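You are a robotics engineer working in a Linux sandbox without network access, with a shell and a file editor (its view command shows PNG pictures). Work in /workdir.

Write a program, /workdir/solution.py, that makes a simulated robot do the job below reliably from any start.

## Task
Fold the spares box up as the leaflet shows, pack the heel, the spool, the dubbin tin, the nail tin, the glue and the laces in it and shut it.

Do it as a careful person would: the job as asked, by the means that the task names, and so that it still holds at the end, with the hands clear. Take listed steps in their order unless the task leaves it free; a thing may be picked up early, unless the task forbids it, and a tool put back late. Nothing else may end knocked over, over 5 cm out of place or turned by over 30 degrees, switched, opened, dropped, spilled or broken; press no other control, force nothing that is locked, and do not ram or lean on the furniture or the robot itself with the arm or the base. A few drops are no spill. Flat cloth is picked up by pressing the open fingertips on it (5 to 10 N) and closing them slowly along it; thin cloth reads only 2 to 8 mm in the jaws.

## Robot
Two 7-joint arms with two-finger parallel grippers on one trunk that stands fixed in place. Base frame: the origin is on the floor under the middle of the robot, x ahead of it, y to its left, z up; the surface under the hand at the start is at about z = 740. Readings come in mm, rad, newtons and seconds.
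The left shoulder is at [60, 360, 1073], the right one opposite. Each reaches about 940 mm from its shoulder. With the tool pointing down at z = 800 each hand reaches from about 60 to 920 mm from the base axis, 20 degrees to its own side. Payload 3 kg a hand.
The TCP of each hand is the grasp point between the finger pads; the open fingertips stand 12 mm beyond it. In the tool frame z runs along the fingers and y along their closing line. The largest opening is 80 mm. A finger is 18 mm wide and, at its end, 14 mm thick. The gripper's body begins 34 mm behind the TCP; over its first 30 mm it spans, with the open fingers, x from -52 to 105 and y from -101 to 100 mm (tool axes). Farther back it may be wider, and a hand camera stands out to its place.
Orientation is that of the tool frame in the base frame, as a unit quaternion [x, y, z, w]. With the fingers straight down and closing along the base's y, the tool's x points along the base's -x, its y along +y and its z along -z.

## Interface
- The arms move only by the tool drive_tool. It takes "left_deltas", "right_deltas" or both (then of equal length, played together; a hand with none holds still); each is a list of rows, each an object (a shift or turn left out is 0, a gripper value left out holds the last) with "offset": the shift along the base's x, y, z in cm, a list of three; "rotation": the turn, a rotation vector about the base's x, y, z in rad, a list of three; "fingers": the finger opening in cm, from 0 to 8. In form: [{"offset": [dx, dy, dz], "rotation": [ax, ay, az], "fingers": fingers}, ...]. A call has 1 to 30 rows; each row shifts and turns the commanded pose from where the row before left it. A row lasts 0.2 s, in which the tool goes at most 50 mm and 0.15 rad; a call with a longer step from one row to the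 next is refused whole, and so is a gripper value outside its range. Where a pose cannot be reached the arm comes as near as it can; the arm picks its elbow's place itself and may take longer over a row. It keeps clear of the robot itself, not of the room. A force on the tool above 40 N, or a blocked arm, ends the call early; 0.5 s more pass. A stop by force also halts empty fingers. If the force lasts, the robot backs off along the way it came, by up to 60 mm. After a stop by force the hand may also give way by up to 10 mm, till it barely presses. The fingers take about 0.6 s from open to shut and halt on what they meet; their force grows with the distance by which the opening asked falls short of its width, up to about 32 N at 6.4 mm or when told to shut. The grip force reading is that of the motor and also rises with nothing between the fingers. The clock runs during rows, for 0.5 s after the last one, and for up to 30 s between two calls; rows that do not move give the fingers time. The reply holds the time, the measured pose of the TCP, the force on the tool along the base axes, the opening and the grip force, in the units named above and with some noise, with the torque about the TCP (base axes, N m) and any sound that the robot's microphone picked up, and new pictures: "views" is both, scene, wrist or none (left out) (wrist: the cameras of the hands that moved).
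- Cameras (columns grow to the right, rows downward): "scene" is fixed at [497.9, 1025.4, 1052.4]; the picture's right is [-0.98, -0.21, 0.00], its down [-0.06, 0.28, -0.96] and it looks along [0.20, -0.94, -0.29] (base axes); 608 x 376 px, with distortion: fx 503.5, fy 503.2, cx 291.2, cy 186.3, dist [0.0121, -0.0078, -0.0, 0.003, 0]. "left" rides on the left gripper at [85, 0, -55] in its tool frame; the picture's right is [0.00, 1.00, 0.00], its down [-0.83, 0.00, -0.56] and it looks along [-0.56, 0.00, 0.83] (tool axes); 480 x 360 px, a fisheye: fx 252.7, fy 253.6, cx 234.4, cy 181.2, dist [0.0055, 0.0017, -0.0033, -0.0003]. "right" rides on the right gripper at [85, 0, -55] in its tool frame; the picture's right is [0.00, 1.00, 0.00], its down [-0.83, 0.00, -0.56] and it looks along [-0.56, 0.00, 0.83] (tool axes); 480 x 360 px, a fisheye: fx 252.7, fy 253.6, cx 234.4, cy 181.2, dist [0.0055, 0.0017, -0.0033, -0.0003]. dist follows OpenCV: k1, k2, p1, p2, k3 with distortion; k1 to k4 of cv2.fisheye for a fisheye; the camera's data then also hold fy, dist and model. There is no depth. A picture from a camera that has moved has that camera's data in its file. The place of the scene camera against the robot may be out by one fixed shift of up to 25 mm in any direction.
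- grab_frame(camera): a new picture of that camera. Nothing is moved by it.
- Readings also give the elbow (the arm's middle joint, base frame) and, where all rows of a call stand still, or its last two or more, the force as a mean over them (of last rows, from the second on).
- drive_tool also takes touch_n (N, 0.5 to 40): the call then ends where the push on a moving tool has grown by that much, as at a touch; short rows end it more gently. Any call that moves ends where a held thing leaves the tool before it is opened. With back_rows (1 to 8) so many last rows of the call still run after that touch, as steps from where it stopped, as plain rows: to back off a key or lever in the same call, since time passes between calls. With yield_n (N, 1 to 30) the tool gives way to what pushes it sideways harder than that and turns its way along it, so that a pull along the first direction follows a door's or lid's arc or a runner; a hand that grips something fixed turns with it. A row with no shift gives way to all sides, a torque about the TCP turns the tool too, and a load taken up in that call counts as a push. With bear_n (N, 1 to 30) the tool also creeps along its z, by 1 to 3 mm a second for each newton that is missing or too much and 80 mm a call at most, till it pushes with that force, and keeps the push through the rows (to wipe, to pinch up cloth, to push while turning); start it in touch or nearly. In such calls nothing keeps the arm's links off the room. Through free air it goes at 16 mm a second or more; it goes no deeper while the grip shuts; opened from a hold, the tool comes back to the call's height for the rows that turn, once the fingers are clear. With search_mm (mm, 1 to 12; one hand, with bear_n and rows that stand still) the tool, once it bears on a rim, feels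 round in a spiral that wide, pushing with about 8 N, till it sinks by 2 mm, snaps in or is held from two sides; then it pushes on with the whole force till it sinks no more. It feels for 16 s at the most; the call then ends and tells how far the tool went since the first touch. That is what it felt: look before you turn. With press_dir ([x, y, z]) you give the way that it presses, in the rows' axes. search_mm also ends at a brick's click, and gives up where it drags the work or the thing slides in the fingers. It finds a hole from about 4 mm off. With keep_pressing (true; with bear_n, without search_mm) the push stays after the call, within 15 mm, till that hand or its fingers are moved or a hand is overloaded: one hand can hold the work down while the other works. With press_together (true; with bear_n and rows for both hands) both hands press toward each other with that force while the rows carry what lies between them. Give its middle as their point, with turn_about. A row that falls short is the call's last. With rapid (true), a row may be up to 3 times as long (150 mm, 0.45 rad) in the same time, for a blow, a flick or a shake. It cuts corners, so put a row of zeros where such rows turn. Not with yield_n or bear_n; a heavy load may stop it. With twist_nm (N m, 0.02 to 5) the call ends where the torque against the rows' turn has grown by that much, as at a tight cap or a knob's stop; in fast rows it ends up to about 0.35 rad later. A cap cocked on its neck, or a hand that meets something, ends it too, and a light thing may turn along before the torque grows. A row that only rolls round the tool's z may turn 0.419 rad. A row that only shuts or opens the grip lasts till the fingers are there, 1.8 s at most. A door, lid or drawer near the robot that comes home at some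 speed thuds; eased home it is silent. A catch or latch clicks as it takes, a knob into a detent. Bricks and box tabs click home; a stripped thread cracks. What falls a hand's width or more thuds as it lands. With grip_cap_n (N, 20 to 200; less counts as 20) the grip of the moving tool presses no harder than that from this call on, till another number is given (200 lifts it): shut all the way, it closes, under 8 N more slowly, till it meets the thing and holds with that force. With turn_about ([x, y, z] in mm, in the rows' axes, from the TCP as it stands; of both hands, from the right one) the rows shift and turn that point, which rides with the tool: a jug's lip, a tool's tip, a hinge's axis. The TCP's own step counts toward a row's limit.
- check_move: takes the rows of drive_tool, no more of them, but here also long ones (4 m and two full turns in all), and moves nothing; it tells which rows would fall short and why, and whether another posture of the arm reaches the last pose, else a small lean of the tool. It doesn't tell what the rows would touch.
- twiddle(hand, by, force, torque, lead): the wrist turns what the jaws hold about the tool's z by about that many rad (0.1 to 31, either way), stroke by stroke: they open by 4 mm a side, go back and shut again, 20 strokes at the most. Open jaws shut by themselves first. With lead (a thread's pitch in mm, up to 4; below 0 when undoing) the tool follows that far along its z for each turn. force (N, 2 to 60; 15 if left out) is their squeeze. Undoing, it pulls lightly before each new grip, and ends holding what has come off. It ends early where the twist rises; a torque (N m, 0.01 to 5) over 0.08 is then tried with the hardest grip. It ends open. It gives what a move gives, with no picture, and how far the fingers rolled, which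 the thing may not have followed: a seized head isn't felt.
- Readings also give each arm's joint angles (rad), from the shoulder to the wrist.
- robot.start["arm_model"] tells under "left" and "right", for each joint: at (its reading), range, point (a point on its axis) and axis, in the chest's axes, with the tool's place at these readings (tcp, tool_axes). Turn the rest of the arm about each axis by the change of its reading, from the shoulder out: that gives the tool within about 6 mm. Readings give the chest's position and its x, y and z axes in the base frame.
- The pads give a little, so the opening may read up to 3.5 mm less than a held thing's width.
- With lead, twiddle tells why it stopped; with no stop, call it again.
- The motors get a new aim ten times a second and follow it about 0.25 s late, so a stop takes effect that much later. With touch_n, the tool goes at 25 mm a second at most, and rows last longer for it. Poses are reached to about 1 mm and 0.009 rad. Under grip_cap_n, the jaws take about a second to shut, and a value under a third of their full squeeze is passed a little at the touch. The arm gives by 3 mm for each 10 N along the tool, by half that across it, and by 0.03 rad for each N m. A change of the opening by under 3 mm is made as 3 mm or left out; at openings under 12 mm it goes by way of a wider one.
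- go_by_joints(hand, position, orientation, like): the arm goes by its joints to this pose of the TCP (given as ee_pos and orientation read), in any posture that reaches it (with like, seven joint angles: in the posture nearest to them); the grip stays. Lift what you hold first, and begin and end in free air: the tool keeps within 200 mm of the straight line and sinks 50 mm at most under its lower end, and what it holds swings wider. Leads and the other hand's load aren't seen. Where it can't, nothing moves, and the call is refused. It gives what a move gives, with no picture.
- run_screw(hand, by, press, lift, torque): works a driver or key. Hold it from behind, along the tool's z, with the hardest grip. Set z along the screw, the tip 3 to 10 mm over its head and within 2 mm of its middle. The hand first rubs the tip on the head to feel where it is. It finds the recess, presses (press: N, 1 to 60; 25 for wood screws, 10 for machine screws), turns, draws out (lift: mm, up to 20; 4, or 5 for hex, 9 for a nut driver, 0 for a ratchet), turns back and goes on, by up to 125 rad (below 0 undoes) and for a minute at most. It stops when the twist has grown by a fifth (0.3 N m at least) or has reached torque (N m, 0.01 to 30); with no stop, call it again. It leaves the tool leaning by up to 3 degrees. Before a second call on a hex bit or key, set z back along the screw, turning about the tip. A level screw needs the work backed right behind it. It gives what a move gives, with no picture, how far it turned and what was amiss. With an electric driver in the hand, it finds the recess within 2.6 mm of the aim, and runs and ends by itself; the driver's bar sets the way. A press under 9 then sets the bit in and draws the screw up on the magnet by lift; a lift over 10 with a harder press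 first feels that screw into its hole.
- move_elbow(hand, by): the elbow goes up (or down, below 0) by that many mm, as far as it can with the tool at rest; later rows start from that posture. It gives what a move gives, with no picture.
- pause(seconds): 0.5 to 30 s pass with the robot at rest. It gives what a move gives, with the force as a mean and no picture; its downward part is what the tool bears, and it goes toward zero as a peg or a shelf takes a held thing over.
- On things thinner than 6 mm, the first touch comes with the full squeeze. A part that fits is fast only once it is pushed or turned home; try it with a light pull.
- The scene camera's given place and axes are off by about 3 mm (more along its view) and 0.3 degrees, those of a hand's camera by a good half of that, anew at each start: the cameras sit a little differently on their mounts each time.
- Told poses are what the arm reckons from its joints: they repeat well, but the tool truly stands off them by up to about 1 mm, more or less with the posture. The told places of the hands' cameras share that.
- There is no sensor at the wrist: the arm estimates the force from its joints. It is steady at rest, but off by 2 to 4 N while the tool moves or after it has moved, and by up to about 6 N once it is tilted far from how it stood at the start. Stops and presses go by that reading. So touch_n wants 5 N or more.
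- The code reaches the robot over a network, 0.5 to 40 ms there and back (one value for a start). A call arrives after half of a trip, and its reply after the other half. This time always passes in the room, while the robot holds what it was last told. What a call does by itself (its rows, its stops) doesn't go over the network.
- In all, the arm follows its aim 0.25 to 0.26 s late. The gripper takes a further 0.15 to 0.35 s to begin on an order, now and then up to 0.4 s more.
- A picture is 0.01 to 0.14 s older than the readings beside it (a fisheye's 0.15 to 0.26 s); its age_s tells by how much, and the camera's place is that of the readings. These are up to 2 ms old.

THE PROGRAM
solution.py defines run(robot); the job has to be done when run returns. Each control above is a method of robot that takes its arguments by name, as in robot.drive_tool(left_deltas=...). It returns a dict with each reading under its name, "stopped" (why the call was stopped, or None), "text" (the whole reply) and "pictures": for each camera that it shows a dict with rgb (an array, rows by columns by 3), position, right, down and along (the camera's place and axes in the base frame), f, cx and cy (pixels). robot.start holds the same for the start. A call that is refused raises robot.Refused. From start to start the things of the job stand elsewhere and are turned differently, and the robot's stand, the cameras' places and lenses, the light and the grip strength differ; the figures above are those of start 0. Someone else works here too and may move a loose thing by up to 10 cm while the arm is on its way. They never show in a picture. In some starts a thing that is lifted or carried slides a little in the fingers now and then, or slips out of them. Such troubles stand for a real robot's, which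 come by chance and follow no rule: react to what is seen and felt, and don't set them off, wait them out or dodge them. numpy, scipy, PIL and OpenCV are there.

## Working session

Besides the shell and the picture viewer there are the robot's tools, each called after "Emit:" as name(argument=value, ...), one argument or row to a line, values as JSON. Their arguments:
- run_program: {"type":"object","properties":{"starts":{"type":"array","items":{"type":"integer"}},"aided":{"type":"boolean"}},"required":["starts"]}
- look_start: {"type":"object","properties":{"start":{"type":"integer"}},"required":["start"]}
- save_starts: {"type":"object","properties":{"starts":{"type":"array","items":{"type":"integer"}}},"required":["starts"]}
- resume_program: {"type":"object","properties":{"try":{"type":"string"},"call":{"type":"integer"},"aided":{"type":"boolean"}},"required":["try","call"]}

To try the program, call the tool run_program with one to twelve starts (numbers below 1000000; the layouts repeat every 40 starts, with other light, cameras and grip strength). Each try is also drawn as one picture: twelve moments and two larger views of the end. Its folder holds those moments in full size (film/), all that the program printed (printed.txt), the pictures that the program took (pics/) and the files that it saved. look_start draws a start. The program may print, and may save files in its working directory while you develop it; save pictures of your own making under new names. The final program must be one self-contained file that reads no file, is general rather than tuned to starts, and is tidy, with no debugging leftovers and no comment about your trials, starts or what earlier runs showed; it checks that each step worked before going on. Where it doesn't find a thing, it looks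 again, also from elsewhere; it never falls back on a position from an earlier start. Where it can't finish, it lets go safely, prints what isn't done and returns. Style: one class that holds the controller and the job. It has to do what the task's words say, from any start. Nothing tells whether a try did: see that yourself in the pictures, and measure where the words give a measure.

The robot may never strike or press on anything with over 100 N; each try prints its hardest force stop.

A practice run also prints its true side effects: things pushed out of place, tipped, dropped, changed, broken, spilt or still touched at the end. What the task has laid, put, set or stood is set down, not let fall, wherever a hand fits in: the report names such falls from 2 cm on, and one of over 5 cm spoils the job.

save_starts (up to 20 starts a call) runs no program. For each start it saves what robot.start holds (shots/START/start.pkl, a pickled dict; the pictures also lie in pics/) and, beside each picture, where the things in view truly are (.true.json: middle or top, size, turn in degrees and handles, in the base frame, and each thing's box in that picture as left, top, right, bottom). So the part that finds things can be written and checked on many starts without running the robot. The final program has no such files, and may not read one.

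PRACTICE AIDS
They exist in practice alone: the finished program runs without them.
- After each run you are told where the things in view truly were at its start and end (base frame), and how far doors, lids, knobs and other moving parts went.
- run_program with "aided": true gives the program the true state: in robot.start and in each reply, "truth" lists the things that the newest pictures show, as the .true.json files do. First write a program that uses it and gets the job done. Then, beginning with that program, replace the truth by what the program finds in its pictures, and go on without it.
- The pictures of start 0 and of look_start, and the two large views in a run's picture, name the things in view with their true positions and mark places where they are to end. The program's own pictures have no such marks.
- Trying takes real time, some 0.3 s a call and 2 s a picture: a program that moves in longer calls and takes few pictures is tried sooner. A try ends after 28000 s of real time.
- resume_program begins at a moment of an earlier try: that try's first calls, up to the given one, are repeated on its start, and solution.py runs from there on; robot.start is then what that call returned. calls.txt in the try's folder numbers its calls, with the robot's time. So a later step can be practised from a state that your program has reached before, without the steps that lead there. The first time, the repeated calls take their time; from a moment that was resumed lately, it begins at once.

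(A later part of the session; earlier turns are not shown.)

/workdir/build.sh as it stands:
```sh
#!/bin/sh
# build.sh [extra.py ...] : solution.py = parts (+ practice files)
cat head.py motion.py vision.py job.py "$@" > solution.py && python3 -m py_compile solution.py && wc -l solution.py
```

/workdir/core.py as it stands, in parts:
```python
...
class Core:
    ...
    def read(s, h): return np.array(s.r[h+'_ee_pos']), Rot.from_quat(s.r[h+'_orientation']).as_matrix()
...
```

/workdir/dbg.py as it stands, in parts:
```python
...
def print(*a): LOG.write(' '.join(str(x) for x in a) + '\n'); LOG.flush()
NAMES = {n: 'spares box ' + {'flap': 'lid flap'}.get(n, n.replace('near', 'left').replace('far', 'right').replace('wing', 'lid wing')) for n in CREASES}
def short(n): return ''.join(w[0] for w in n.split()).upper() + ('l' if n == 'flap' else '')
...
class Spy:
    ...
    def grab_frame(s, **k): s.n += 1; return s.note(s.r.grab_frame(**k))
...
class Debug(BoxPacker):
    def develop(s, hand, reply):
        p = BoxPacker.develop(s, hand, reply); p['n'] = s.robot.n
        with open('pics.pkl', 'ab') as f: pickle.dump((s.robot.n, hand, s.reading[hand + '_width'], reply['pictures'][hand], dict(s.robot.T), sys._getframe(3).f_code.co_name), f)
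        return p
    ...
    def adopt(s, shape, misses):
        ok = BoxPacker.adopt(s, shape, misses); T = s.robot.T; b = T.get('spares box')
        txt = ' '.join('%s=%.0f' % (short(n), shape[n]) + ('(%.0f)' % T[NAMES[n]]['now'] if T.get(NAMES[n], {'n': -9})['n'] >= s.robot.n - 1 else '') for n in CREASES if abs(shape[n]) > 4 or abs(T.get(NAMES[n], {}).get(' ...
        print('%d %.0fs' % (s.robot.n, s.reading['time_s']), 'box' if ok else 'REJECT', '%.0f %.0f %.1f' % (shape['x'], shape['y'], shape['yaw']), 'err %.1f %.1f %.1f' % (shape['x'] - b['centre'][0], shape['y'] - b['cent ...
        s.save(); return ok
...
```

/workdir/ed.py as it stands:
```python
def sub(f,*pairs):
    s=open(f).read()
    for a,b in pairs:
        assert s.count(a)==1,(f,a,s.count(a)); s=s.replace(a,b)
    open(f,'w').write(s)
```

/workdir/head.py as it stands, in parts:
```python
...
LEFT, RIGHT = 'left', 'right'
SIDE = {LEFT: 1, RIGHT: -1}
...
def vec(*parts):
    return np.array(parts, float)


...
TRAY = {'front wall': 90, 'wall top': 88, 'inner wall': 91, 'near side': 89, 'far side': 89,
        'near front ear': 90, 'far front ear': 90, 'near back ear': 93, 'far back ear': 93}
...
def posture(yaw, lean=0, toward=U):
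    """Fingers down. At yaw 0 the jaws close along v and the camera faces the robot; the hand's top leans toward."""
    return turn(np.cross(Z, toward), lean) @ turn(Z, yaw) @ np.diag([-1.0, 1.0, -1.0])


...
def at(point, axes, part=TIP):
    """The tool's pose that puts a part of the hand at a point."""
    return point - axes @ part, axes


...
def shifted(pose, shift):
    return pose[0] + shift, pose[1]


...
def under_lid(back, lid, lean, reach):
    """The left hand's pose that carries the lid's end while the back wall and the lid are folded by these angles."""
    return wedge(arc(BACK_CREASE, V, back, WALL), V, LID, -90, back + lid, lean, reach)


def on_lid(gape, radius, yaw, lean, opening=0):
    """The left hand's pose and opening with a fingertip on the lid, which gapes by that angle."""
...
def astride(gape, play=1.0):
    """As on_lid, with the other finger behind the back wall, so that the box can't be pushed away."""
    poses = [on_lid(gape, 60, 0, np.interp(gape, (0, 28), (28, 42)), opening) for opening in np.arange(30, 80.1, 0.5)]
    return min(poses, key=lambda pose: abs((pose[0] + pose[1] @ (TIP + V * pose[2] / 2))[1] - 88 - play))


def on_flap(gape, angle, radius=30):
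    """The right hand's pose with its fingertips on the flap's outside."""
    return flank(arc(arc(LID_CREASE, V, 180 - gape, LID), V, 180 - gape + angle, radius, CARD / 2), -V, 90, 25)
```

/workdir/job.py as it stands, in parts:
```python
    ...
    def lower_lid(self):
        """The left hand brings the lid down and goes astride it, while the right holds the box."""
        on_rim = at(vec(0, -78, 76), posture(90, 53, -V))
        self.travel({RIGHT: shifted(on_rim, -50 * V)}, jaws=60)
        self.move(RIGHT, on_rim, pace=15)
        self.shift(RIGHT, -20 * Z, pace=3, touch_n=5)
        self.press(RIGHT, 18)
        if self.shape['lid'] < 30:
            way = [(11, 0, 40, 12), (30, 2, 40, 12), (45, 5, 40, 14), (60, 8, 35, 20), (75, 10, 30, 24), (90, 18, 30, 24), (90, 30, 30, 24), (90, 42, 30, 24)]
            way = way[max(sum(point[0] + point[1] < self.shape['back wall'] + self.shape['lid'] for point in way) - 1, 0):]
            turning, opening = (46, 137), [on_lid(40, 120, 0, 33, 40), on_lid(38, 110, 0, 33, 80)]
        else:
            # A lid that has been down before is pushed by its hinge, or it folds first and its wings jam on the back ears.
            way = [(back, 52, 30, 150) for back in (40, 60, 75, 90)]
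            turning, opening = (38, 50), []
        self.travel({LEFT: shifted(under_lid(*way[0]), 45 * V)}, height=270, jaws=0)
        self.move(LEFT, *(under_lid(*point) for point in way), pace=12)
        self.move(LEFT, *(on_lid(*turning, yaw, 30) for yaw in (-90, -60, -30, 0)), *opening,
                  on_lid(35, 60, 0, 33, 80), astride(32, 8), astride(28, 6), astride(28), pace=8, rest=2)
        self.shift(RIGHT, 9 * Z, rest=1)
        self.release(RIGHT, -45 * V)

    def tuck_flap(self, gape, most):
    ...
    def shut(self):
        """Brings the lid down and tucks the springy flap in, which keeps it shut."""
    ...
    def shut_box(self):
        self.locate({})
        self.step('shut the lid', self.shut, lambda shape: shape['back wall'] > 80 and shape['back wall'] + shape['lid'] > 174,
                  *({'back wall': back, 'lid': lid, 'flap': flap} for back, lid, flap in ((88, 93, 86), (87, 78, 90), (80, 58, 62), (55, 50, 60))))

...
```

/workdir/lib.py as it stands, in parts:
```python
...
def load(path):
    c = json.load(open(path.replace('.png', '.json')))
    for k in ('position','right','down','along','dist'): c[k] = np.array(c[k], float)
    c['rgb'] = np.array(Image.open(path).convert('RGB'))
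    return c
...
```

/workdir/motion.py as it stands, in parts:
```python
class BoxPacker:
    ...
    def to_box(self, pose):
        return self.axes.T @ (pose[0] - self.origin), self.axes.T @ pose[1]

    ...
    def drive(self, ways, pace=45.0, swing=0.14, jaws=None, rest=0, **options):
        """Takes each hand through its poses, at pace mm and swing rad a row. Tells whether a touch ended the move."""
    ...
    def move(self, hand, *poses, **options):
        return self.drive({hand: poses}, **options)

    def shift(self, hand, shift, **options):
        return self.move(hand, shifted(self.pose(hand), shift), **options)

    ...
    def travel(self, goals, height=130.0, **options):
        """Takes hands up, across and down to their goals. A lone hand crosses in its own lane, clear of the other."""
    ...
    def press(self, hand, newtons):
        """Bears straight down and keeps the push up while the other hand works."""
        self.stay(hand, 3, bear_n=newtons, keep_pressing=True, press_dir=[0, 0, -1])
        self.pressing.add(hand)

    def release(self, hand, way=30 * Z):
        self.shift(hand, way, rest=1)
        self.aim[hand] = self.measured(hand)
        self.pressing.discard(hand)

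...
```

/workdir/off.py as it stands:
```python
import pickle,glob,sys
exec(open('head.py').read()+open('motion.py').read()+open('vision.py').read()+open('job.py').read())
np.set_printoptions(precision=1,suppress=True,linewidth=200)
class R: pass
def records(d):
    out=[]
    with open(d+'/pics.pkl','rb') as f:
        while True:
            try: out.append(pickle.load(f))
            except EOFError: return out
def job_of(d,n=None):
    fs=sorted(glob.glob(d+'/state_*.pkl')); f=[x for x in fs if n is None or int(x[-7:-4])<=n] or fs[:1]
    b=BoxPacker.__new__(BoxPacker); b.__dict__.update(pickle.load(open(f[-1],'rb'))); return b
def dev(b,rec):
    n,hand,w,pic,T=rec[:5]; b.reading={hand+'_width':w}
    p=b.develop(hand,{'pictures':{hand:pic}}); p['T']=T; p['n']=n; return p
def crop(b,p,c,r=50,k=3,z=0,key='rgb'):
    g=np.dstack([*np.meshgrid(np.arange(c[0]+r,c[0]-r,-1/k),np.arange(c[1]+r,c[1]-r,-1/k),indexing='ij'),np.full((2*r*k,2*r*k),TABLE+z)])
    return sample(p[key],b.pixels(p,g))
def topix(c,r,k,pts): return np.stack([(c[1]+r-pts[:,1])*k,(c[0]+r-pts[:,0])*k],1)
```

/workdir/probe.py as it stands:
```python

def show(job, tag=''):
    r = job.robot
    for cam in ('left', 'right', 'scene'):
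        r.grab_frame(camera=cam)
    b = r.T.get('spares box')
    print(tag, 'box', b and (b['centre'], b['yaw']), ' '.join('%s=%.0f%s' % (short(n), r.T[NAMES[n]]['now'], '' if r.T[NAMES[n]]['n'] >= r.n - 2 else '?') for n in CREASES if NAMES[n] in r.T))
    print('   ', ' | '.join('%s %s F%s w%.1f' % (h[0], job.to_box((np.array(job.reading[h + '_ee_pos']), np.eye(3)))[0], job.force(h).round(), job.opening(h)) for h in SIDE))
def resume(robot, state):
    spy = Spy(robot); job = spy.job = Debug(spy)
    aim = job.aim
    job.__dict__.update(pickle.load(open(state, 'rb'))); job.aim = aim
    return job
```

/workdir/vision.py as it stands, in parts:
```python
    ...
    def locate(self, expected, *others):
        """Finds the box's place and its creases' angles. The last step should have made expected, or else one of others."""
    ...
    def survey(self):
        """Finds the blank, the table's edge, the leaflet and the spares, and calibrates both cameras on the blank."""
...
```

```bash
cd /workdir && cat > rebuild.py <<'E'
# rebuild.py RUNDIR START X Y : state (calibration + packed tray) of an unaided try, from its saved pictures
exec(open('off.py').read())
import json
d,s,X,Y=sys.argv[1],sys.argv[2],float(sys.argv[3]),float(sys.argv[4])
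class Rob: start=pickle.load(open(f'shots/{s}/start.pkl','rb'))
b=BoxPacker(Rob); files=sorted(glob.glob(d+'/pics/*.png'))[3:]
def photograph(views,jaws=0):
    out=[]
    for hand in views:
        f=files.pop(0); assert hand in f
        pic={k:(np.array(v) if isinstance(v,list) else v) for k,v in json.load(open(f[:-3]+'json')).items()}; pic['rgb']=cv2.imread(f)[...,::-1].copy()
        b.reading=dict(b.reading,**{hand+'_width':jaws}); out.append(b.develop(hand,{'pictures':{hand:pic}}))
    return out
b.photograph=photograph; b.survey(); print(b.shape['x'],b.shape['y'],b.mount,b.table_edge,b.leaflet[:,0].min())
b.adopt({**b.shape,**TRAY,'x':X,'y':Y,'yaw':0,'back wall':43,'lid':6,'near wing':95,'far wing':95,'flap':60},np.zeros(100))
b.settled={*TRAY,'near wing','far wing','flap'}
pickle.dump({k:v for k,v in b.__dict__.items() if k not in ('robot','reading','clutter') and not callable(v)},open(d+'/state.pkl','wb'))
E
python3 rebuild.py runs/076_start201 201 630 0
cat > x4.py <<'E'
def run(robot):
    job = resume(robot, '/workdir/runs/076_start201/state.pkl')
    real = job.tuck_flap
    def tuck(gape, most):
        self = job
        show(job, 'before')
        start = on_flap(gape, 25)
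        self.move(RIGHT, (vec(0, -135, start[0][2]), start[1]), start)
        way = ((gape, 40), (gape, 55), (gape, 70), (gape, 85), (min(gape, 24), 100), (min(gape, 20), most), (16, most), (14, most - 2, 23), (11, 107, 16))
        for part in (way[:4], way[4:6], way[6:7], way[7:8], way[8:]):
            self.drive({LEFT: [astride(point[0]) for point in part], RIGHT: [on_flap(*point) for point in part]}, pace=3, rest=0); show(job, str(part[-1]))
        self.shift(RIGHT, -40 * V + 10 * Z, pace=10); show(job, 'off')
        ok = not self.move(LEFT, astride(7), astride(3), pace=3, touch_n=12); show(job, 'tuck %s %s -> %s' % (gape, most, ok))
        return ok
    job.tuck_flap = tuck
    try:
        job.locate({}); show(job, 'start'); job.shut(); show(job, 'end')
    except Exception as e: print(traceback.format_exc())
E
./build.sh dbg.py probe.py x4.py
```

```text
682.9286221828282 194.9663483306583 {'left': array([ 1.9, -0.1,  2. , -0.1,  0.1,  0. ]), 'right': array([ 1.7,  0.5,  1.3, -0.1,  0.2, -0.1])} 496.0 951.0024
1435 solution.py
```

Emit:
resume_program(
  try="076_start201",
  call=407,
  aided=true,
)

```text
start 201: the program ran to its end; ended at 865 s after 57 calls; force stops 0; side effects: none; picture: runs/078_start201/film.png
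truly, at the start (base frame, mm): spares box middle [683.0, 195.0, 742.0], turned 14.0 degrees; heel middle [563.0, 18.0, 751.0], turned -103.0 degrees; spares box inside top [683.0, 196.0, 743.0], turned 14.0 degrees; spool middle [683.0, -112.0, 751.0], turned -13.0 degrees; dubbin tin middle [766.0, -86.0, 748.0], turned -44.0 degrees; nail tin middle [847.0, -55.0, 748.0], turned 109.0 degrees; glue middle [577.0, -75.0, 749.0], turned -48.0 degrees; laces middle [782.0, -217.0, 749.0], turned -153.0 degrees; spares box left back ear middle [522.0, 270.0, 742.0], turned to 0.0 degrees (shut 90.0, open 0.0); spares box left side middle [549.0, 161.0, 742.0], turned to -0.0 degrees (shut 90.0, open 0.0); spares box left lid wing middle [505.0, 381.0, 742.0], turned to -0.0 degrees (shut 90.0, open 0.0); spares box back wall middle [656.0, 304.0, 742.0], turned to -0.0 degrees (shut 90.0, open 0.0); spares box left front ear middle [577.0, 52.0, 741.0], turned to -0.0 degrees (shut 90.0, open 0.0); spares box lid middle [629.0, 409.0, 742.0], turned to 0.0 degrees (shut 90.0, open 0.0); spares box front wall middle [711.0, 85.0, 742.0], turned to -0.0 degrees (shut 90.0, open 0.0); spares box lid flap middle [604.0, 509.0, 742.0], turned to 0.0 degrees (shut 90.0, open 0.0)
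truly, at the end (base frame, mm): spares box middle [634.0, -49.0, 741.0], turned 0.0 degrees; heel middle [631.0, -41.0, 751.0], turned -92.0 degrees; dubbin tin middle [579.0, 7.0, 751.0], turned -44.0 degrees; nail tin middle [683.0, 6.0, 751.0], turned 164.0 degrees; glue middle [570.0, -79.0, 752.0], turned -91.0 degrees; laces middle [692.0, -77.0, 752.0], turned -91.0 degrees; spares box wall top middle [633.0, -133.0, 795.0], turned to 90.3 degrees (shut 90.0, open 0.0); spares box inner wall middle [633.0, -129.0, 768.0], turned to 89.0 degrees (shut 90.0, open 0.0); spares box front wall middle [633.0, -136.0, 768.0], turned to 89.5 degrees (shut 90.0, open 0.0); spares box lid flap middle [635.0, 121.0, 958.0], turned to 8.5 degrees (shut 90.0, open 0.0); spares box lid middle [634.0, 96.0, 858.0], turned to 28.6 degrees (shut 90.0, open 0.0); spares box left side middle [522.0, -49.0, 768.0], turned to 89.2 degrees (shut 90.0, open 0.0); spares box right side middle [745.0, -50.0, 768.0], turned to 89.2 degrees (shut 90.0, open 0.0); spares box left lid wing middle [529.0, 78.0, 867.0], turned to 94.5 degrees (shut 90.0, open 0.0); spares box right lid wing middle [739.0, 77.0, 867.0], turned to 95.0 degrees (shut 90.0, open 0.0); spares box left back ear middle [551.0, 35.0, 768.0], turned to 89.0 degrees (shut 90.0, open 0.0)
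truly, parts that move: spares box left back ear turns from 90 (shut) to 0 (open) degrees: 0 at the start, 0 to 164.2 on the way, 89 at the end; spares box left side turns from 90 (shut) to 0 (open) degrees: -0 at the start, -1.1 to 91.8 on the way, 89.2 at the end; spares box left lid wing turns from 90 (shut) to 0 (open) degrees: -0 at the start, -0 to 164.3 on the way, 94.5 at the end; spares box back wall turns from 90 (shut) to 0 (open) degrees: -0 at the start, -0.6 to 90.7 on the way, 78.5 at the end; spares box left front ear turns from 90 (shut) to 0 (open) degrees: -0 at the start, -0 to 164.1 on the way, 89.6 at the end; spares box lid turns from 90 (shut) to 0 (open) degrees: 0 at the start, -1.4 to 59.3 on the way, 28.6 at the end; spares box front wall turns from 90 (shut) to 0 (open) degrees: -0 at the start, -0 to 90.5 on the way, 89.5 at the end; spares box lid flap turns from 90 (shut) to 0 (open) degrees: 0 at the start, -11.3 to 101.2 on the way, 8.5 at the end
```

```bash
cd /workdir; cat runs/078_start201/log.txt | cut -c1-200; cut -c1-170 runs/078_start201/trace.txt; grep -n "" runs/078_start201/joints.txt | cut -c1-200 | head -20
```

```text
3 814s box 630 3 0.0 err -0.7 0.0 0.0 n172 m0.42 FW=90(90) WT=88(85) IW=91(94) BW=40 L=4(6) Fl=60(57) NW=95(95) NS=89 NFE=90(90) NBE=93 FW=95(95) FS=89 FFE=90 FBE=93
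start box ([631.0, 3.0, 741.0], 0.0) FW=90 WT=85 IW=94 L=6 Fl=57 NW=95 NS=89 NFE=90 FW=95 FS=89? FFE=90? FBE=95?
    l [-29.7 297.4 270.1] F[-0. -2. -0.] w0.0 | r [ -30. -203.  230.] F[ 0.  1. -0.] w31.2
before box ([633.0, -47.0, 741.0], 0.0) FW=89 WT=90 IW=89 BW=81 L=38 Fl=46 NW=95 NS=89 NFE=90? NBE=91 FW=95 FS=89 FFE=90? FBE=95?
    l [ 0.1 69.9 68.8] F[-0.  1. -0.] w73.8 | r [   0.6 -132.1   67.1] F[-1.  3. -4.] w60.1
(28, 85) box ([633.0, -47.0, 741.0], -1.0) FW=90 WT=90 IW=89 BW=82 L=36 Fl=46 NW=95 NS=89 NFE=90? NBE=91 FW=95 FS=89? FFE=90? FBE=92
    l [ 0.3 70.3 68.8] F[-1.  2.  1.] w73.8 | r [  0.3 -88.1 114.1] F[ 3.  2. -1.] w60.1
(20, 118) box ([633.0, -47.0, 741.0], -1.0) FW=90 WT=90 IW=89 BW=84 L=39 Fl=54 NW=95? NS=89? NFE=90? NBE=91 FW=95? FS=89? FFE=90? FBE=92
    l [ 0.7 69.1 65.8] F[-3.  2.  5.] w74.0 | r [  0.2 -78.7  87.8] F[ 0. -2. -1.] w60.1
(16, 118) box ([633.0, -47.0, 741.0], -1.0) FW=90 WT=90 IW=89 BW=84 L=40 Fl=64 NW=94 NS=89? NFE=90? NBE=91 FW=95? FS=89? FFE=90? FBE=92
    l [ 1.2 68.7 66.3] F[-4.  3. 10.] w74.1 | r [  0.2 -79.2  77.7] F[-0. -3. -2.] w60.1
(14, 116, 23) box ([634.0, -48.0, 741.0], -1.0) FW=90 WT=90 IW=89 BW=84 L=40 Fl=64? NW=94 NS=89? NFE=90? NBE=91 FW=95? FS=89? FFE=90? FBE=92
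    l [ 1.3 67.6 66.1] F[-6.  3. 13.] w74.2 | r [ -0.  -82.8  79.1] F[-1. -2. -2.] w60.1
(11, 107, 16) box ([634.0, -48.0, 741.0], -1.0) FW=90 WT=90 IW=89 BW=84 L=44 Fl=54 NW=94 NS=89 NFE=90? NBE=91 FW=95 FS=89? FFE=90? FBE=92
    l [ 1.4 67.1 65.8] F[-5.  3. 15.] w74.5 | r [ -0.3 -88.6  76.8] F[ 1. -0. -1.] w60.1
off box ([634.0, -48.0, 741.0], -1.0) FW=90 WT=90 IW=89 BW=88 L=44 Fl=38 NW=94 NS=89? NFE=90? NBE=91 FW=95 FS=89? FFE=90? FBE=92
    l [ 1.2 66.6 60.6] F[-0. -1.  5.] w74.2 | r [   0.3 -127.8   87.1] F[-2.  4. -2.] w60.1
tuck 28 118 -> True box ([634.0, -48.0, 741.0], -1.0) FW=90 WT=90 IW=89 BW=90 L=43 Fl=30 NW=94 NS=89? NFE=90? NBE=91 FW=95 FS=89? FFE=90? FBE=92
    l [ 1.7 63.8 61.3] F[-4.  1. 16.] w72.1 | r [  -0.1 -127.8   87.1] F[-2.  2. -3.] w60.1
end box ([634.0, -49.0, 741.0], 0.0) FW=90 WT=90 IW=89 BW=90? L=29 Fl=8 NW=94 NS=89 NFE=90? NBE=89 FW=95 FS=89 FFE=90? FBE=92?
    l [ -0.5 182.  211.5] F[ 1. -2.  0.] w71.2 | r [   0.2 -127.4   87.1] F[-2.  3. -2.] w60.1
1 814 photograph:598 l [-29.6 300.4 270.1] F[-0. -2. -0.] w0.0 | r [ -29.6 -200.   230. ] F[ 0.  1. -0.] w31.2  
7 817 lower_lid:1225 r [   0.5 -136.8   83.7] F[-2. -0. -1.] w60.1  
8 818 lower_lid:1226 r [  0.3 -87.2  83. ] F[ 0.  1. -2.] w60.1  
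9 820 lower_lid:1227 r [  0.9 -87.1  71.1] F[-1.  1. -2.] w60.1 stopped in row 7 (right hand): the force on the tool changed 
10 822 lower_lid:1228 r [  1.4 -85.5  68.1] F[-3.  3. 16.] w60.3  
11 824 lower_lid:1237 l [  0.2 323.7 108.9] F[ 1. -1.  1.] w0.0  
12 831 lower_lid:1238 l [ -0.1  31.9 183.1] F[-1.  2.  1.] w0.0  
13 832 lower_lid:1238 l [ -0.2   8.7 166.7] F[-2.  1.  0.] w0.0  
14 838 lower_lid:1239 l [ 0.1 83.7 71.6] F[-2.  6.  2.] w79.6  
15 840 lower_lid:1239 l [ 1.3 72.8 71.5] F[-1.  7.  5.] w73.6  
16 841 lower_lid:1241 r [  0.7 -87.8  66.7] F[ 0. -2. -2.] w60.1  
17 842 lower_lid:1242 r [   0.6 -132.    67.1] F[-1.  2. -4.] w60.1  
18 842 shut:1257 l [ 0.1 69.9 68.8] F[-0.  1. -0.] w73.8  
22 844 tuck:1425 r [   0.2 -100.3  141.3] F[ 2.  0. -2.] w60.1  
23 847 tuck:1428 l [ 0.3 70.3 68.8] F[-1.  2.  1.] w73.8 | r [  0.3 -88.1 114.1] F[ 3.  2. -1.] w60.1  
27 850 tuck:1428 l [ 0.7 69.1 65.8] F[-3.  2.  5.] w74.0 | r [  0.2 -78.7  87.8] F[ 0. -2. -1.] w60.1  
31 852 tuck:1428 l [ 1.2 68.7 66.3] F[-4.  3. 10.] w74.1 | r [  0.2 -79.2  77.7] F[-0. -3. -2.] w60.1  
35 853 tuck:1428 l [ 1.3 67.6 66.1] F[-6.  3. 13.] w74.2 | r [ -0.  -82.8  79.1] F[-1. -2. -2.] w60.1  
39 854 tuck:1428 l [ 1.4 67.1 65.8] F[-5.  3. 15.] w74.5 | r [ -0.3 -88.6  76.8] F[ 1. -0. -1.] w60.1  
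43 855 tuck:1429 r [   0.3 -127.8   87.1] F[-2.  4. -2.] w60.1  
47 857 tuck:1430 l [ 1.7 63.8 61.3] F[-4.  1. 16.] w72.1  
51 860 shut:1259 l [ 2.6 63.  58.7] F[-5.  0. 22.] w72.5  
52 862 shut:1261 l [ 2.  70.6 58.8] F[-1. -3. 13.] w72.1  
53 863 shut:1262 l [-0.2 82.2 70.9] F[-2.  0. -1.] w71.1  
54 865 shut:1263 l [ -0.5 182.  211.5] F[ 1. -2.  0.] w71.2  
1:1 ([(309, 'w6', 'w6'), (352, 'w6', 'l6')], [0.03, 0.06, 0.09, 2.17, -0.01, 0.92, -1.46], [0.29, 0.17, -0.0, 2.13, 0.0, 0.85, -1.28])
2:7 ([(421, 'w6', 'w6'), (437, 'w6', 'fore')], [0.03, 0.06, 0.09, 2.17, -0.01, 0.92, -1.46], [-0.04, 0.63, 0.26, 1.97, 1.2, 0.82, -2.4])
3:8 ([(375, 'w6', 'w6'), (391, 'j7', 'w6')], [0.03, 0.06, 0.09, 2.17, -0.01, 0.92, -1.46], [0.01, 0.66, 0.3, 1.94, 1.23, 0.75, -2.36])
4:9 ([(380, 'w6', 'w6'), (392, 'j7', 'w6')], [0.03, 0.06, 0.09, 2.17, -0.01, 0.92, -1.46], [0.01, 0.69, 0.31, 1.92, 1.24, 0.74, -2.38])
5:10 ([(381, 'w6', 'w6'), (392, 'j7', 'w6')], [0.03, 0.06, 0.09, 2.17, -0.01, 0.92, -1.46], [0.01, 0.7, 0.31, 1.91, 1.24, 0.74, -2.39])
6:11 ([(441, 'hand', 'hand'), (456, 'w6', 'w6')], [-0.18, 0.49, 0.08, 2.04, 0.88, 0.91, -2.34], [0.01, 0.71, 0.31, 1.91, 1.24, 0.74, -2.39])
7:12 ([(167, 'hand', 'w6'), (172, 'j7', 'w6')], [0.24, 0.44, 0.23, 1.94, 0.65, 0.63, -1.65], [0.01, 0.71, 0.31, 1.91, 1.24, 0.74, -2.39])
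8:13 ([(147, 'hand', 'w6'), (149, 'hand', 'hand')], [0.3, 0.5, 0.2, 1.9, 0.67, 0.6, -1.64], [0.01, 0.71, 0.31, 1.91, 1.24, 0.74, -2.39])
9:14 ([(147, 'hand', 'hand'), (160, 'hand', 'j7')], [0.28, 0.63, 0.08, 1.94, 1.09, 0.64, -0.58], [0.01, 0.71, 0.31, 1.91, 1.24, 0.74, -2.39])
10:15 ([(148, 'hand', 'hand'), (161, 'hand', 'j7')], [0.23, 0.65, 0.13, 1.92, 1.18, 0.67, -0.66], [0.01, 0.71, 0.31, 1.91, 1.25, 0.75, -2.4])
11:16 ([(147, 'hand', 'hand'), (160, 'hand', 'j7')], [0.24, 0.65, 0.13, 1.92, 1.18, 0.67, -0.66], [0.01, 0.7, 0.31, 1.92, 1.24, 0.75, -2.39])
12:17 ([(186, 'hand', 'hand'), (200, 'hand', 'j7')], [0.24, 0.65, 0.13, 1.92, 1.17, 0.67, -0.65], [-0.05, 0.68, 0.28, 1.95, 1.21, 0.8, -2.41])
13:18 ([(186, 'hand', 'hand'), (200, 'hand', 'j7')], [0.24, 0.65, 0.13, 1.92, 1.17, 0.66, -0.65], [-0.05, 0.68, 0.28, 1.95, 1.21, 0.8, -2.41])
14:22 ([(124, 'hand', 'hand'), (137, 'hand', 'j7')], [0.24, 0.65, 0.13, 1.92, 1.18, 0.67, -0.66], [0.29, 0.46, 0.09, 2.0, 0.66, 0.62, -1.73])
15:23 ([(109, 'hand', 'hand'), (118, 'hand', 'j7')], [0.24, 0.65, 0.13, 1.92, 1.17, 0.67, -0.65], [0.3, 0.52, 0.11, 1.98, 0.68, 0.57, -1.74])
16:27 ([(94, 'hand', 'hand'), (98, 'hand', 'j7')], [0.28, 0.65, 0.11, 1.92, 1.12, 0.62, -0.59], [0.3, 0.59, 0.13, 1.96, 0.7, 0.53, -1.76])
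17:31 ([(93, 'hand', 'hand'), (95, 'hand', 'j7')], [0.3, 0.65, 0.1, 1.92, 1.09, 0.61, -0.57], [0.29, 0.61, 0.14, 1.95, 0.71, 0.52, -1.78])
18:35 ([(93, 'hand', 'hand'), (96, 'hand', 'j7')], [0.31, 0.65, 0.09, 1.91, 1.07, 0.62, -0.55], [0.28, 0.6, 0.14, 1.96, 0.71, 0.52, -1.79])
19:39 ([(96, 'hand', 'hand'), (99, 'hand', 'j7')], [0.32, 0.65, 0.08, 1.91, 1.05, 0.6, -0.53], [0.27, 0.6, 0.14, 1.96, 0.71, 0.52, -1.8])
20:43 ([(132, 'hand', 'hand'), (137, 'hand', 'j7')], [0.34, 0.66, 0.07, 1.91, 1.04, 0.59, -0.51], [0.24, 0.55, 0.1, 2.01, 0.72, 0.55, -1.86])
```

View /workdir/runs/078_start201/film.png

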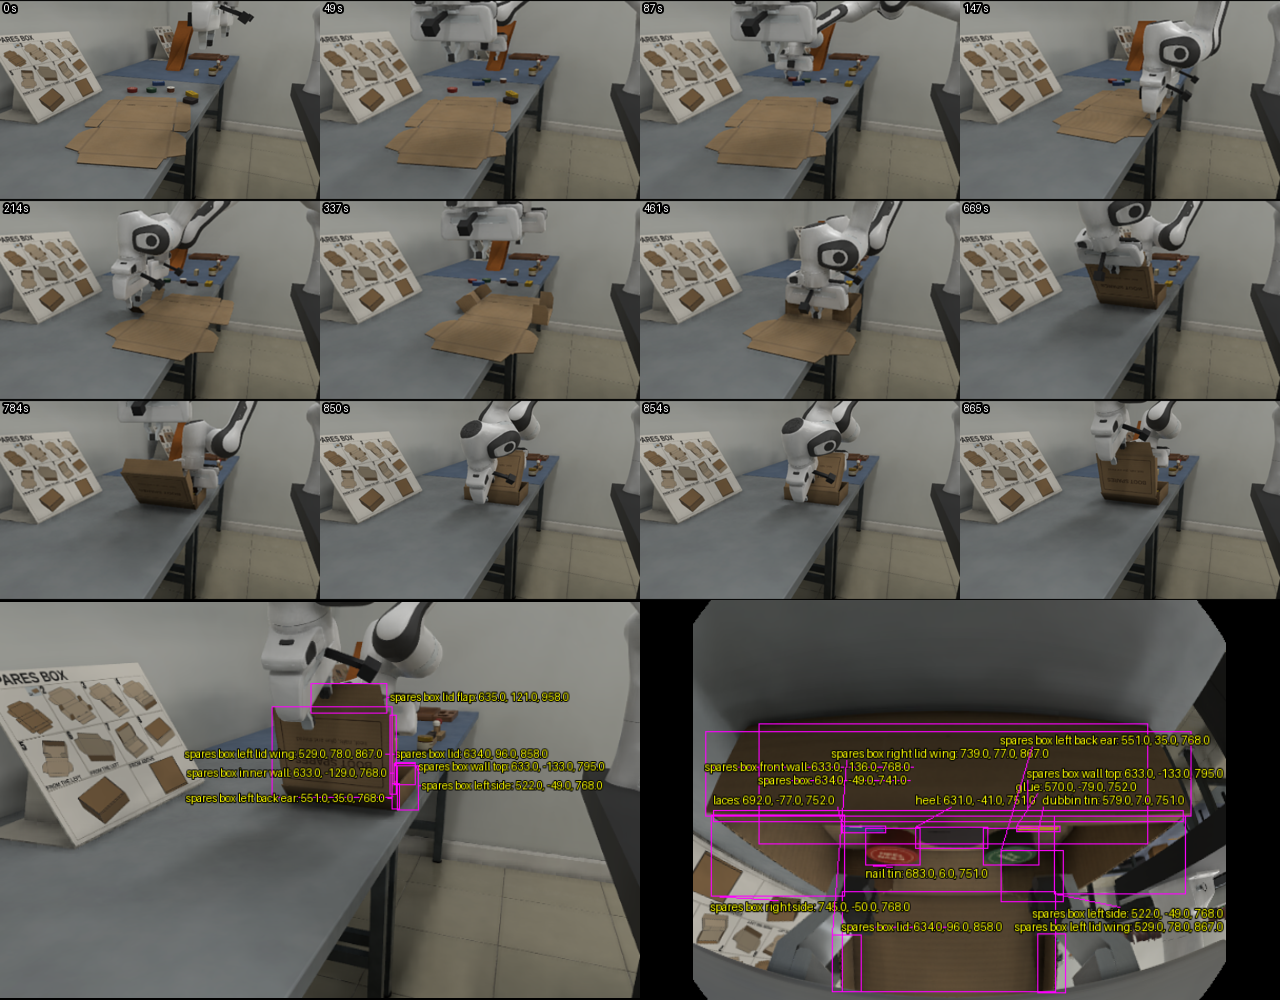

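```bash
cd /workdir && grep -h "lower_lid" runs/075_start92/trace.txt runs/075_start83/trace.txt | cut -c1-110; cat > x4.py <<'E'
def run(robot):
    job = self = resume(robot, '/workdir/runs/076_start201/state.pkl')
    def sh(tag):
        r = job.robot; r.grab_frame(camera='right'); r.grab_frame(camera='scene'); T = r.T; last = r.r.pause(seconds=0.5); r.n += 1
        print(tag, T['spares box']['centre'], T['spares box front wall']['centre'], ' '.join('%s=%.0f' % (short(n), T[NAMES[n]]['now']) for n in ('wall top', 'inner wall', 'back wall', 'lid', 'flap', 'near wing', 'near back ear') if NAMES[n] in T),
              ' | '.join('%s %s F%s' % (h[0], job.to_box((np.array(last[h + '_ee_pos']), np.eye(3)))[0], np.array(last[h + '_ft_force']).round()) for h in SIDE))
    job.locate({})
    on_rim = at(vec(0, -78, 76), posture(90, 53, -V))
    self.travel({RIGHT: shifted(on_rim, -50 * V)}, jaws=60)
    self.move(RIGHT, on_rim, pace=15)
    self.shift(RIGHT, -20 * Z, pace=3, touch_n=5); sh('touch')
    self.press(RIGHT, 18); sh('press')
    way = [(11, 0, 40, 12), (30, 2, 40, 12), (45, 5, 40, 14), (60, 8, 35, 20), (75, 10, 30, 24), (90, 18, 30, 24), (90, 30, 30, 24), (90, 42, 30, 24)]
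    way = way[max(sum(point[0] + point[1] < self.shape['back wall'] + self.shape['lid'] for point in way) - 1, 0):]
    turning, opening = (46, 137), [on_lid(40, 120, 0, 33, 40), on_lid(38, 110, 0, 33, 80)]
    self.travel({LEFT: shifted(under_lid(*way[0]), 45 * V)}, height=270, jaws=0); sh('travel')
    for point in way:
        self.move(LEFT, under_lid(*point), pace=12); sh(point)
    for i, pose in enumerate([*(on_lid(*turning, yaw, 30) for yaw in (-90, -60, -30, 0)), *opening, on_lid(35, 60, 0, 33, 80), astride(32, 8), astride(28, 6), astride(28)]):
        self.move(LEFT, pose, pace=8); sh(i)
E
./build.sh dbg.py probe.py x4.py
```

```text
698 1170 lower_lid:1225 r [  -0.4 -137.1   83.5] F[-1. -1.  0.] w60.3  
699 1171 lower_lid:1226 r [ -0.  -86.4  83.5] F[-2. -0.  1.] w60.3  
700 1173 lower_lid:1227 r [ -0.  -86.9  71.6] F[-2. -1.  3.] w60.3 stopped in row 7 (right hand): the force on
701 1174 lower_lid:1228 r [  1.6 -87.7  71.2] F[-1. -1. 16.] w60.3  
702 1177 lower_lid:1237 l [ -1.6 321.6 107.5] F[ 2.  2. -2.] w0.0  
703 1184 lower_lid:1238 l [ -0.   29.7 182.7] F[ 1.  5. -1.] w0.0  
704 1185 lower_lid:1238 l [ -0.    6.1 165.8] F[1. 4. 0.] w0.0  
705 1191 lower_lid:1239 l [-0.4 81.1 71. ] F[2. 6. 1.] w79.9  
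706 1193 lower_lid:1239 l [-0.1 69.7 68.1] F[ 1.  6. -0.] w74.4  
707 1194 lower_lid:1241 r [ -0.  -87.   72.5] F[-2.  0.  2.] w60.3  
708 1195 lower_lid:1242 r [  -0.2 -132.    72.9] F[-1. -1.  2.] w60.3  
607 1071 lower_lid:1225 r [  -0.5 -139.2   83.1] F[-1. -1. -2.] w59.7  
608 1072 lower_lid:1226 r [ -0.7 -88.9  83.3] F[-1. -2. -2.] w59.7  
609 1074 lower_lid:1227 r [ -0.4 -88.5  70.9] F[-1. -1. -2.] w59.7 stopped in row 6 (right hand): the force on
610 1075 lower_lid:1228 r [  1.8 -90.1  70.4] F[-1. -3. 18.] w59.7  
611 1078 lower_lid:1237 l [  0.9 323.8 107.9] F[-1.  2.  2.] w0.0  
612 1084 lower_lid:1238 l [ -0.3  31.7 182.7] F[1. 4. 2.] w0.0  
613 1085 lower_lid:1238 l [ -0.7   7.6 165.5] F[0. 3. 2.] w0.0  
614 1092 lower_lid:1239 l [-0.  82.3 71. ] F[1. 3. 3.] w79.8  
615 1094 lower_lid:1239 l [-0.3 70.5 68.8] F[2. 4. 4.] w73.7  
616 1094 lower_lid:1241 r [ -0.6 -88.6  71.6] F[-0.  0. -2.] w59.7  
617 1096 lower_lid:1242 r [  -0.6 -133.5   71.9] F[-1. -1. -2.] w59.7  
1437 solution.py
```

Emit:
resume_program(
  try="076_start201",
  call=407,
  aided=true,
)

```text
start 201: the program ran to its end; ended at 869 s after 85 calls; force stops 0; side effects: spares box roll is still touched; spares box lid is still touched; spares box flap is still touched; picture: runs/079_start201/film.png
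truly, at the start (base frame, mm): spares box middle [683.0, 195.0, 742.0], turned 14.0 degrees; heel middle [563.0, 18.0, 751.0], turned -103.0 degrees; spares box inside top [683.0, 196.0, 743.0], turned 14.0 degrees; spool middle [683.0, -112.0, 751.0], turned -13.0 degrees; dubbin tin middle [766.0, -86.0, 748.0], turned -44.0 degrees; nail tin middle [847.0, -55.0, 748.0], turned 109.0 degrees; glue middle [577.0, -75.0, 749.0], turned -48.0 degrees; laces middle [782.0, -217.0, 749.0], turned -153.0 degrees; spares box left back ear middle [522.0, 270.0, 742.0], turned to 0.0 degrees (shut 90.0, open 0.0); spares box left side middle [549.0, 161.0, 742.0], turned to -0.0 degrees (shut 90.0, open 0.0); spares box left lid wing middle [505.0, 381.0, 742.0], turned to -0.0 degrees (shut 90.0, open 0.0); spares box back wall middle [656.0, 304.0, 742.0], turned to -0.0 degrees (shut 90.0, open 0.0); spares box left front ear middle [577.0, 52.0, 741.0], turned to -0.0 degrees (shut 90.0, open 0.0); spares box lid middle [629.0, 409.0, 742.0], turned to 0.0 degrees (shut 90.0, open 0.0); spares box front wall middle [711.0, 85.0, 742.0], turned to -0.0 degrees (shut 90.0, open 0.0); spares box lid flap middle [604.0, 509.0, 742.0], turned to 0.0 degrees (shut 90.0, open 0.0)
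truly, at the end (base frame, mm): spares box middle [632.0, 0.0, 741.0], turned 0.0 degrees; heel middle [629.0, 3.0, 751.0], turned -91.0 degrees; laces middle [691.0, -30.0, 752.0], turned -91.0 degrees; spares box wall top middle [632.0, -83.0, 795.0], turned to 90.1 degrees (shut 90.0, open 0.0); spares box inner wall middle [632.0, -79.0, 768.0], turned to 89.1 degrees (shut 90.0, open 0.0); spares box front wall middle [632.0, -87.0, 768.0], turned to 89.4 degrees (shut 90.0, open 0.0); spares box back wall middle [632.0, 87.0, 768.0], turned to 90.6 degrees (shut 90.0, open 0.0); spares box lid middle [632.0, 19.0, 841.0], turned to 54.4 degrees (shut 90.0, open 0.0); spares box lid flap middle [632.0, -69.0, 884.0], turned to 44.8 degrees (shut 90.0, open 0.0); spares box right lid wing middle [737.0, 5.0, 826.0], turned to 95.1 degrees (shut 90.0, open 0.0); spares box left lid wing middle [526.0, 5.0, 826.0], turned to 94.6 degrees (shut 90.0, open 0.0); spares box right side middle [744.0, 0.0, 768.0], turned to 89.2 degrees (shut 90.0, open 0.0); spares box left side middle [520.0, 0.0, 768.0], turned to 89.2 degrees (shut 90.0, open 0.0); leaflet middle [1057.0, 207.0, 873.0], turned -86.0 degrees
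truly, parts that move: spares box left back ear turns from 90 (shut) to 0 (open) degrees: 0 at the start, 0 to 93.7 on the way, 93.7 at the end; spares box left side turns from 90 (shut) to 0 (open) degrees: -0 at the start, -0 to 89.2 on the way, 89.2 at the end; spares box left lid wing turns from 90 (shut) to 0 (open) degrees: -0 at the start, -0 to 94.6 on the way, 94.6 at the end; spares box back wall turns from 90 (shut) to 0 (open) degrees: -0 at the start, -0 to 90.7 on the way, 90.6 at the end; spares box left front ear turns from 90 (shut) to 0 (open) degrees: -0 at the start, -0 to -0 on the way, -0 at the end; spares box lid turns from 90 (shut) to 0 (open) degrees: 0 at the start, 0 to 54.4 on the way, 54.4 at the end; spares box front wall turns from 90 (shut) to 0 (open) degrees: -0 at the start, -0 to 89.5 on the way, 89.4 at the end; spares box lid flap turns from 90 (shut) to 0 (open) degrees: 0 at the start, 0 to 56.8 on the way, 44.8 at the end
```

```bash
cd /workdir; cat $(ls -d runs/0*_start201 | tail -1)/log.txt | cut -c1-220
```

```text
3 814s box 632 4 0.4 err 1.0 1.3 0.4 n177 m0.41 FW=90(90) WT=88(85) IW=91(94) BW=41 L=4(6) Fl=60(57) NW=95(95) NS=89(89) NFE=90 NBE=93 FW=95(95) FS=89 FFE=90 FBE=93
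touch [631.0, 3.0, 741.0] [632.0, -84.0, 768.0] WT=85 IW=94 BW=39 L=6 Fl=57 NW=95 NBE=94 l [-29.7 296.2 269.7] F[-1. -2. -1.] | r [ -0.2 -87.4  70.1] F[-1.  2. -2.]
press [631.0, 2.0, 741.0] [631.0, -84.0, 768.0] WT=86 IW=94 BW=39 L=6 Fl=57 NW=95 NBE=94 l [-30.1 296.2 270. ] F[-1. -2. -1.] | r [  0.8 -86.   68.3] F[-4.  4. 17.]
travel [631.0, 2.0, 741.0] [631.0, -84.0, 768.0] WT=86 IW=93 BW=39 L=6 Fl=57 NW=95 NBE=94 l [ -0.  323.9 108.3] F[-1. -0.  0.] | r [  1.  -85.6  67.9] F[-3.  4. 16.]
(30, 2, 40, 12) [631.0, 2.0, 741.0] [632.0, -85.0, 768.0] WT=87 IW=92 BW=39 L=6 Fl=57 NW=95 NBE=94 l [  0.1 279.  107.4] F[-3.  0.  0.] | r [  1.  -85.7  67.8] F[-2.  6. 19.]
(45, 5, 40, 14) [631.0, 2.0, 741.0] [632.0, -85.0, 768.0] WT=87 IW=92 BW=44 L=6 Fl=57 NW=95 NBE=94 l [ -0.5 235.5 156.3] F[-1.  0. -1.] | r [  0.9 -85.8  67.6] F[-2.  6. 19.]
(60, 8, 35, 20) [631.0, 2.0, 742.0] [632.0, -85.0, 768.0] WT=88 IW=92 BW=59 L=8 Fl=57 NW=95 NBE=94 l [  0.5 182.6 185.7] F[-2. -1. -2.] | r [  0.9 -85.9  67.6] F[-2.  6. 18.]
(75, 10, 30, 24) [631.0, 2.0, 741.0] [632.0, -85.0, 768.0] WT=88 IW=91 BW=74 L=10 Fl=57 NW=95 NBE=94 l [  0.1 127.2 198.3] F[-1. -1. -1.] | r [  0.9 -85.8  67.6] F[-4.  4. 17.]
(90, 18, 30, 24) [631.0, 2.0, 742.0] [632.0, -85.0, 768.0] WT=88 IW=91 BW=91 L=16 Fl=57 NW=95 NBE=94 l [  0.6  58.  194.9] F[-0.  1.  0.] | r [  1.  -85.7  67.5] F[-3.  4. 17.]
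(90, 30, 30, 24) [631.0, 2.0, 742.0] [632.0, -85.0, 768.0] WT=88 IW=91 BW=91 L=28 Fl=57 NW=95 NBE=94 l [  0.2  31.6 183.2] F[-1.  0.  1.] | r [  1.1 -85.9  67.4] F[-1.  6. 17.]
(90, 42, 30, 24) [631.0, 2.0, 742.0] [632.0, -85.0, 768.0] WT=88 IW=91 BW=91 L=40 Fl=57 NW=95 NBE=94 l [  0.4   7.8 166.5] F[-2.  1.  1.] | r [  1.1 -86.   67.3] F[-2.  5. 19.]
0 [631.0, 2.0, 741.0] [632.0, -85.0, 768.0] WT=88 IW=91 BW=91 L=42 Fl=57 NW=95 NBE=94 l [  0.7   5.9 161.7] F[-1.  1.  1.] | r [  1.1 -85.8  67.3] F[-2.  6. 19.]
1 [631.0, 2.0, 742.0] [632.0, -85.0, 768.0] WT=89 IW=91 BW=91 L=42 Fl=57 NW=95 NBE=94 l [  1.    9.7 159.4] F[-2. -0.  1.] | r [  1.1 -86.   67.2] F[-2.  5. 19.]
2 [631.0, 2.0, 741.0] [632.0, -85.0, 768.0] WT=89 IW=90 BW=91 L=42 Fl=57 NW=95 NBE=94 l [  0.8  10.3 159.1] F[-0. -1.  0.] | r [  1.1 -86.1  67.2] F[-2.  5. 18.]
3 [631.0, 2.0, 742.0] [632.0, -85.0, 768.0] WT=89 IW=90 BW=91 L=42 Fl=57 NW=95 NBE=94 l [  1.    8.4 160.1] F[-0. -1.  0.] | r [  1.2 -86.1  67.1] F[-2.  6. 18.]
4 [631.0, 2.0, 741.0] [632.0, -85.0, 768.0] WT=89 IW=90 BW=91 L=48 Fl=57 NW=95 NBE=94 l [  1.2  28.2 127. ] F[-1. -0.  1.] | r [  1.4 -85.6  67.2] F[-1.  5. 18.]
5 [631.0, 2.0, 741.0] [632.0, -85.0, 768.0] WT=90 IW=90 BW=91 L=50 Fl=57 NW=95 NBE=94 l [  1.3  50.1 107.2] F[-1. -1.  2.] | r [  1.4 -85.5  67. ] F[-1.  5. 18.]
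6 [631.0, 2.0, 741.0] [632.0, -85.0, 768.0] WT=90 IW=90 BW=91 L=52 Fl=57 NW=95 NBE=94 l [ 1.2 87.8 73.7] F[-2. -2.  2.] | r [  1.4 -85.4  66.9] F[-0.  6. 17.]
7 [632.0, 1.0, 741.0] [632.0, -86.0, 768.0] WT=90 IW=89 BW=91 L=53 Fl=55 NW=95 NBE=94 l [ 2.1 76.  71.6] F[-2.  4.  2.] | r [  1.3 -86.3  66.9] F[-1.  4. 17.]
8 [632.0, 1.0, 741.0] [632.0, -86.0, 768.0] WT=90 IW=89 BW=91 L=53 Fl=52 NW=95 NBE=94 l [ 2.3 74.9 70.2] F[-3.  7.  8.] | r [  1.3 -86.5  66.9] F[-1.  4. 18.]
9 [632.0, 0.0, 741.0] [632.0, -86.0, 768.0] WT=90 IW=89 BW=91 L=54 Fl=45 NW=95 NBE=94 l [ 2.3 72.2 71.8] F[-3.  5.  7.] | r [  1.2 -86.6  66.9] F[-1.  4. 18.]
```

```bash
cd /workdir
python3 - <<'E'
from ed import sub
sub('job.py',
("on_rim = at(vec(0, -78, 76), posture(90, 53, -V))","on_rim = at(vec(0, -80, 72), posture(90, 58, -V))"),
("""        self.shift(RIGHT, 9 * Z, rest=1)
        self.release(RIGHT, -45 * V)
""","""        self.release(RIGHT, 10 * Z)
        self.move(RIGHT, on_rim, shifted(on_rim, -45 * V))
"""))
E
cat > x4.py <<'E'
def run(robot):
    job = resume(robot, '/workdir/runs/076_start201/state.pkl')
    real = job.tuck_flap
    def tuck(gape, most):
        show(job, 'before'); ok = real(gape, most); show(job, 'tuck %s %s -> %s' % (gape, most, ok)); return ok
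    job.tuck_flap = tuck
    try:
        job.shut_box(); show(job, 'end')
    except Exception as e: print(traceback.format_exc())
E
./build.sh dbg.py probe.py x4.py
```

```text
1426 solution.py
```

Emit:
resume_program(
  try="076_start201",
  call=407,
  aided=true,
)

```text
start 201: the program ran to its end; ended at 868 s after 36 calls; force stops 0; side effects: none; picture: runs/080_start201/film.png
truly, at the start (base frame, mm): spares box middle [683.0, 195.0, 742.0], turned 14.0 degrees; heel middle [563.0, 18.0, 751.0], turned -103.0 degrees; spares box inside top [683.0, 196.0, 743.0], turned 14.0 degrees; spool middle [683.0, -112.0, 751.0], turned -13.0 degrees; dubbin tin middle [766.0, -86.0, 748.0], turned -44.0 degrees; nail tin middle [847.0, -55.0, 748.0], turned 109.0 degrees; glue middle [577.0, -75.0, 749.0], turned -48.0 degrees; laces middle [782.0, -217.0, 749.0], turned -153.0 degrees; spares box left back ear middle [522.0, 270.0, 742.0], turned to 0.0 degrees (shut 90.0, open 0.0); spares box left side middle [549.0, 161.0, 742.0], turned to -0.0 degrees (shut 90.0, open 0.0); spares box left lid wing middle [505.0, 381.0, 742.0], turned to -0.0 degrees (shut 90.0, open 0.0); spares box back wall middle [656.0, 304.0, 742.0], turned to -0.0 degrees (shut 90.0, open 0.0); spares box left front ear middle [577.0, 52.0, 741.0], turned to -0.0 degrees (shut 90.0, open 0.0); spares box lid middle [629.0, 409.0, 742.0], turned to 0.0 degrees (shut 90.0, open 0.0); spares box front wall middle [711.0, 85.0, 742.0], turned to -0.0 degrees (shut 90.0, open 0.0); spares box lid flap middle [604.0, 509.0, 742.0], turned to 0.0 degrees (shut 90.0, open 0.0)
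truly, at the end (base frame, mm): spares box middle [632.0, 4.0, 741.0], turned 0.0 degrees; spares box wall top middle [632.0, -80.0, 795.0], turned to 85.2 degrees (shut 90.0, open 0.0); spares box front wall middle [632.0, -83.0, 768.0], turned to 89.5 degrees (shut 90.0, open 0.0); spares box inner wall middle [632.0, -76.0, 769.0], turned to 94.0 degrees (shut 90.0, open 0.0); spares box lid flap middle [632.0, -71.0, 769.0], turned to 86.3 degrees (shut 90.0, open 0.0); spares box lid middle [632.0, 11.0, 793.0], turned to 93.5 degrees (shut 90.0, open 0.0); spares box left side middle [520.0, 3.0, 768.0], turned to 89.4 degrees (shut 90.0, open 0.0); spares box right side middle [743.0, 4.0, 768.0], turned to 89.4 degrees (shut 90.0, open 0.0); spares box back wall middle [631.0, 92.0, 768.0], turned to 87.7 degrees (shut 90.0, open 0.0); suede eraser middle [662.0, -532.0, 757.0], turned -90.0 degrees; cream jar middle [572.0, -547.0, 763.0], turned -90.0 degrees
truly, parts that move: spares box left back ear turns from 90 (shut) to 0 (open) degrees: 0 at the start, 0 to 94 on the way, 89.7 at the end; spares box left side turns from 90 (shut) to 0 (open) degrees: -0 at the start, -0 to 89.4 on the way, 89.4 at the end; spares box left lid wing turns from 90 (shut) to 0 (open) degrees: -0 at the start, -0 to 94.6 on the way, 93.9 at the end; spares box back wall turns from 90 (shut) to 0 (open) degrees: -0 at the start, -0 to 90.6 on the way, 87.7 at the end; spares box left front ear turns from 90 (shut) to 0 (open) degrees: -0 at the start, -0 to -0 on the way, -0 at the end; spares box lid turns from 90 (shut) to 0 (open) degrees: 0 at the start, 0 to 93.5 on the way, 93.5 at the end; spares box front wall turns from 90 (shut) to 0 (open) degrees: -0 at the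 start, -0 to 90.5 on the way, 89.5 at the end; spares box lid flap turns from 90 (shut) to 0 (open) degrees: 0 at the start, 0 to 99.2 on the way, 86.3 at the end
```

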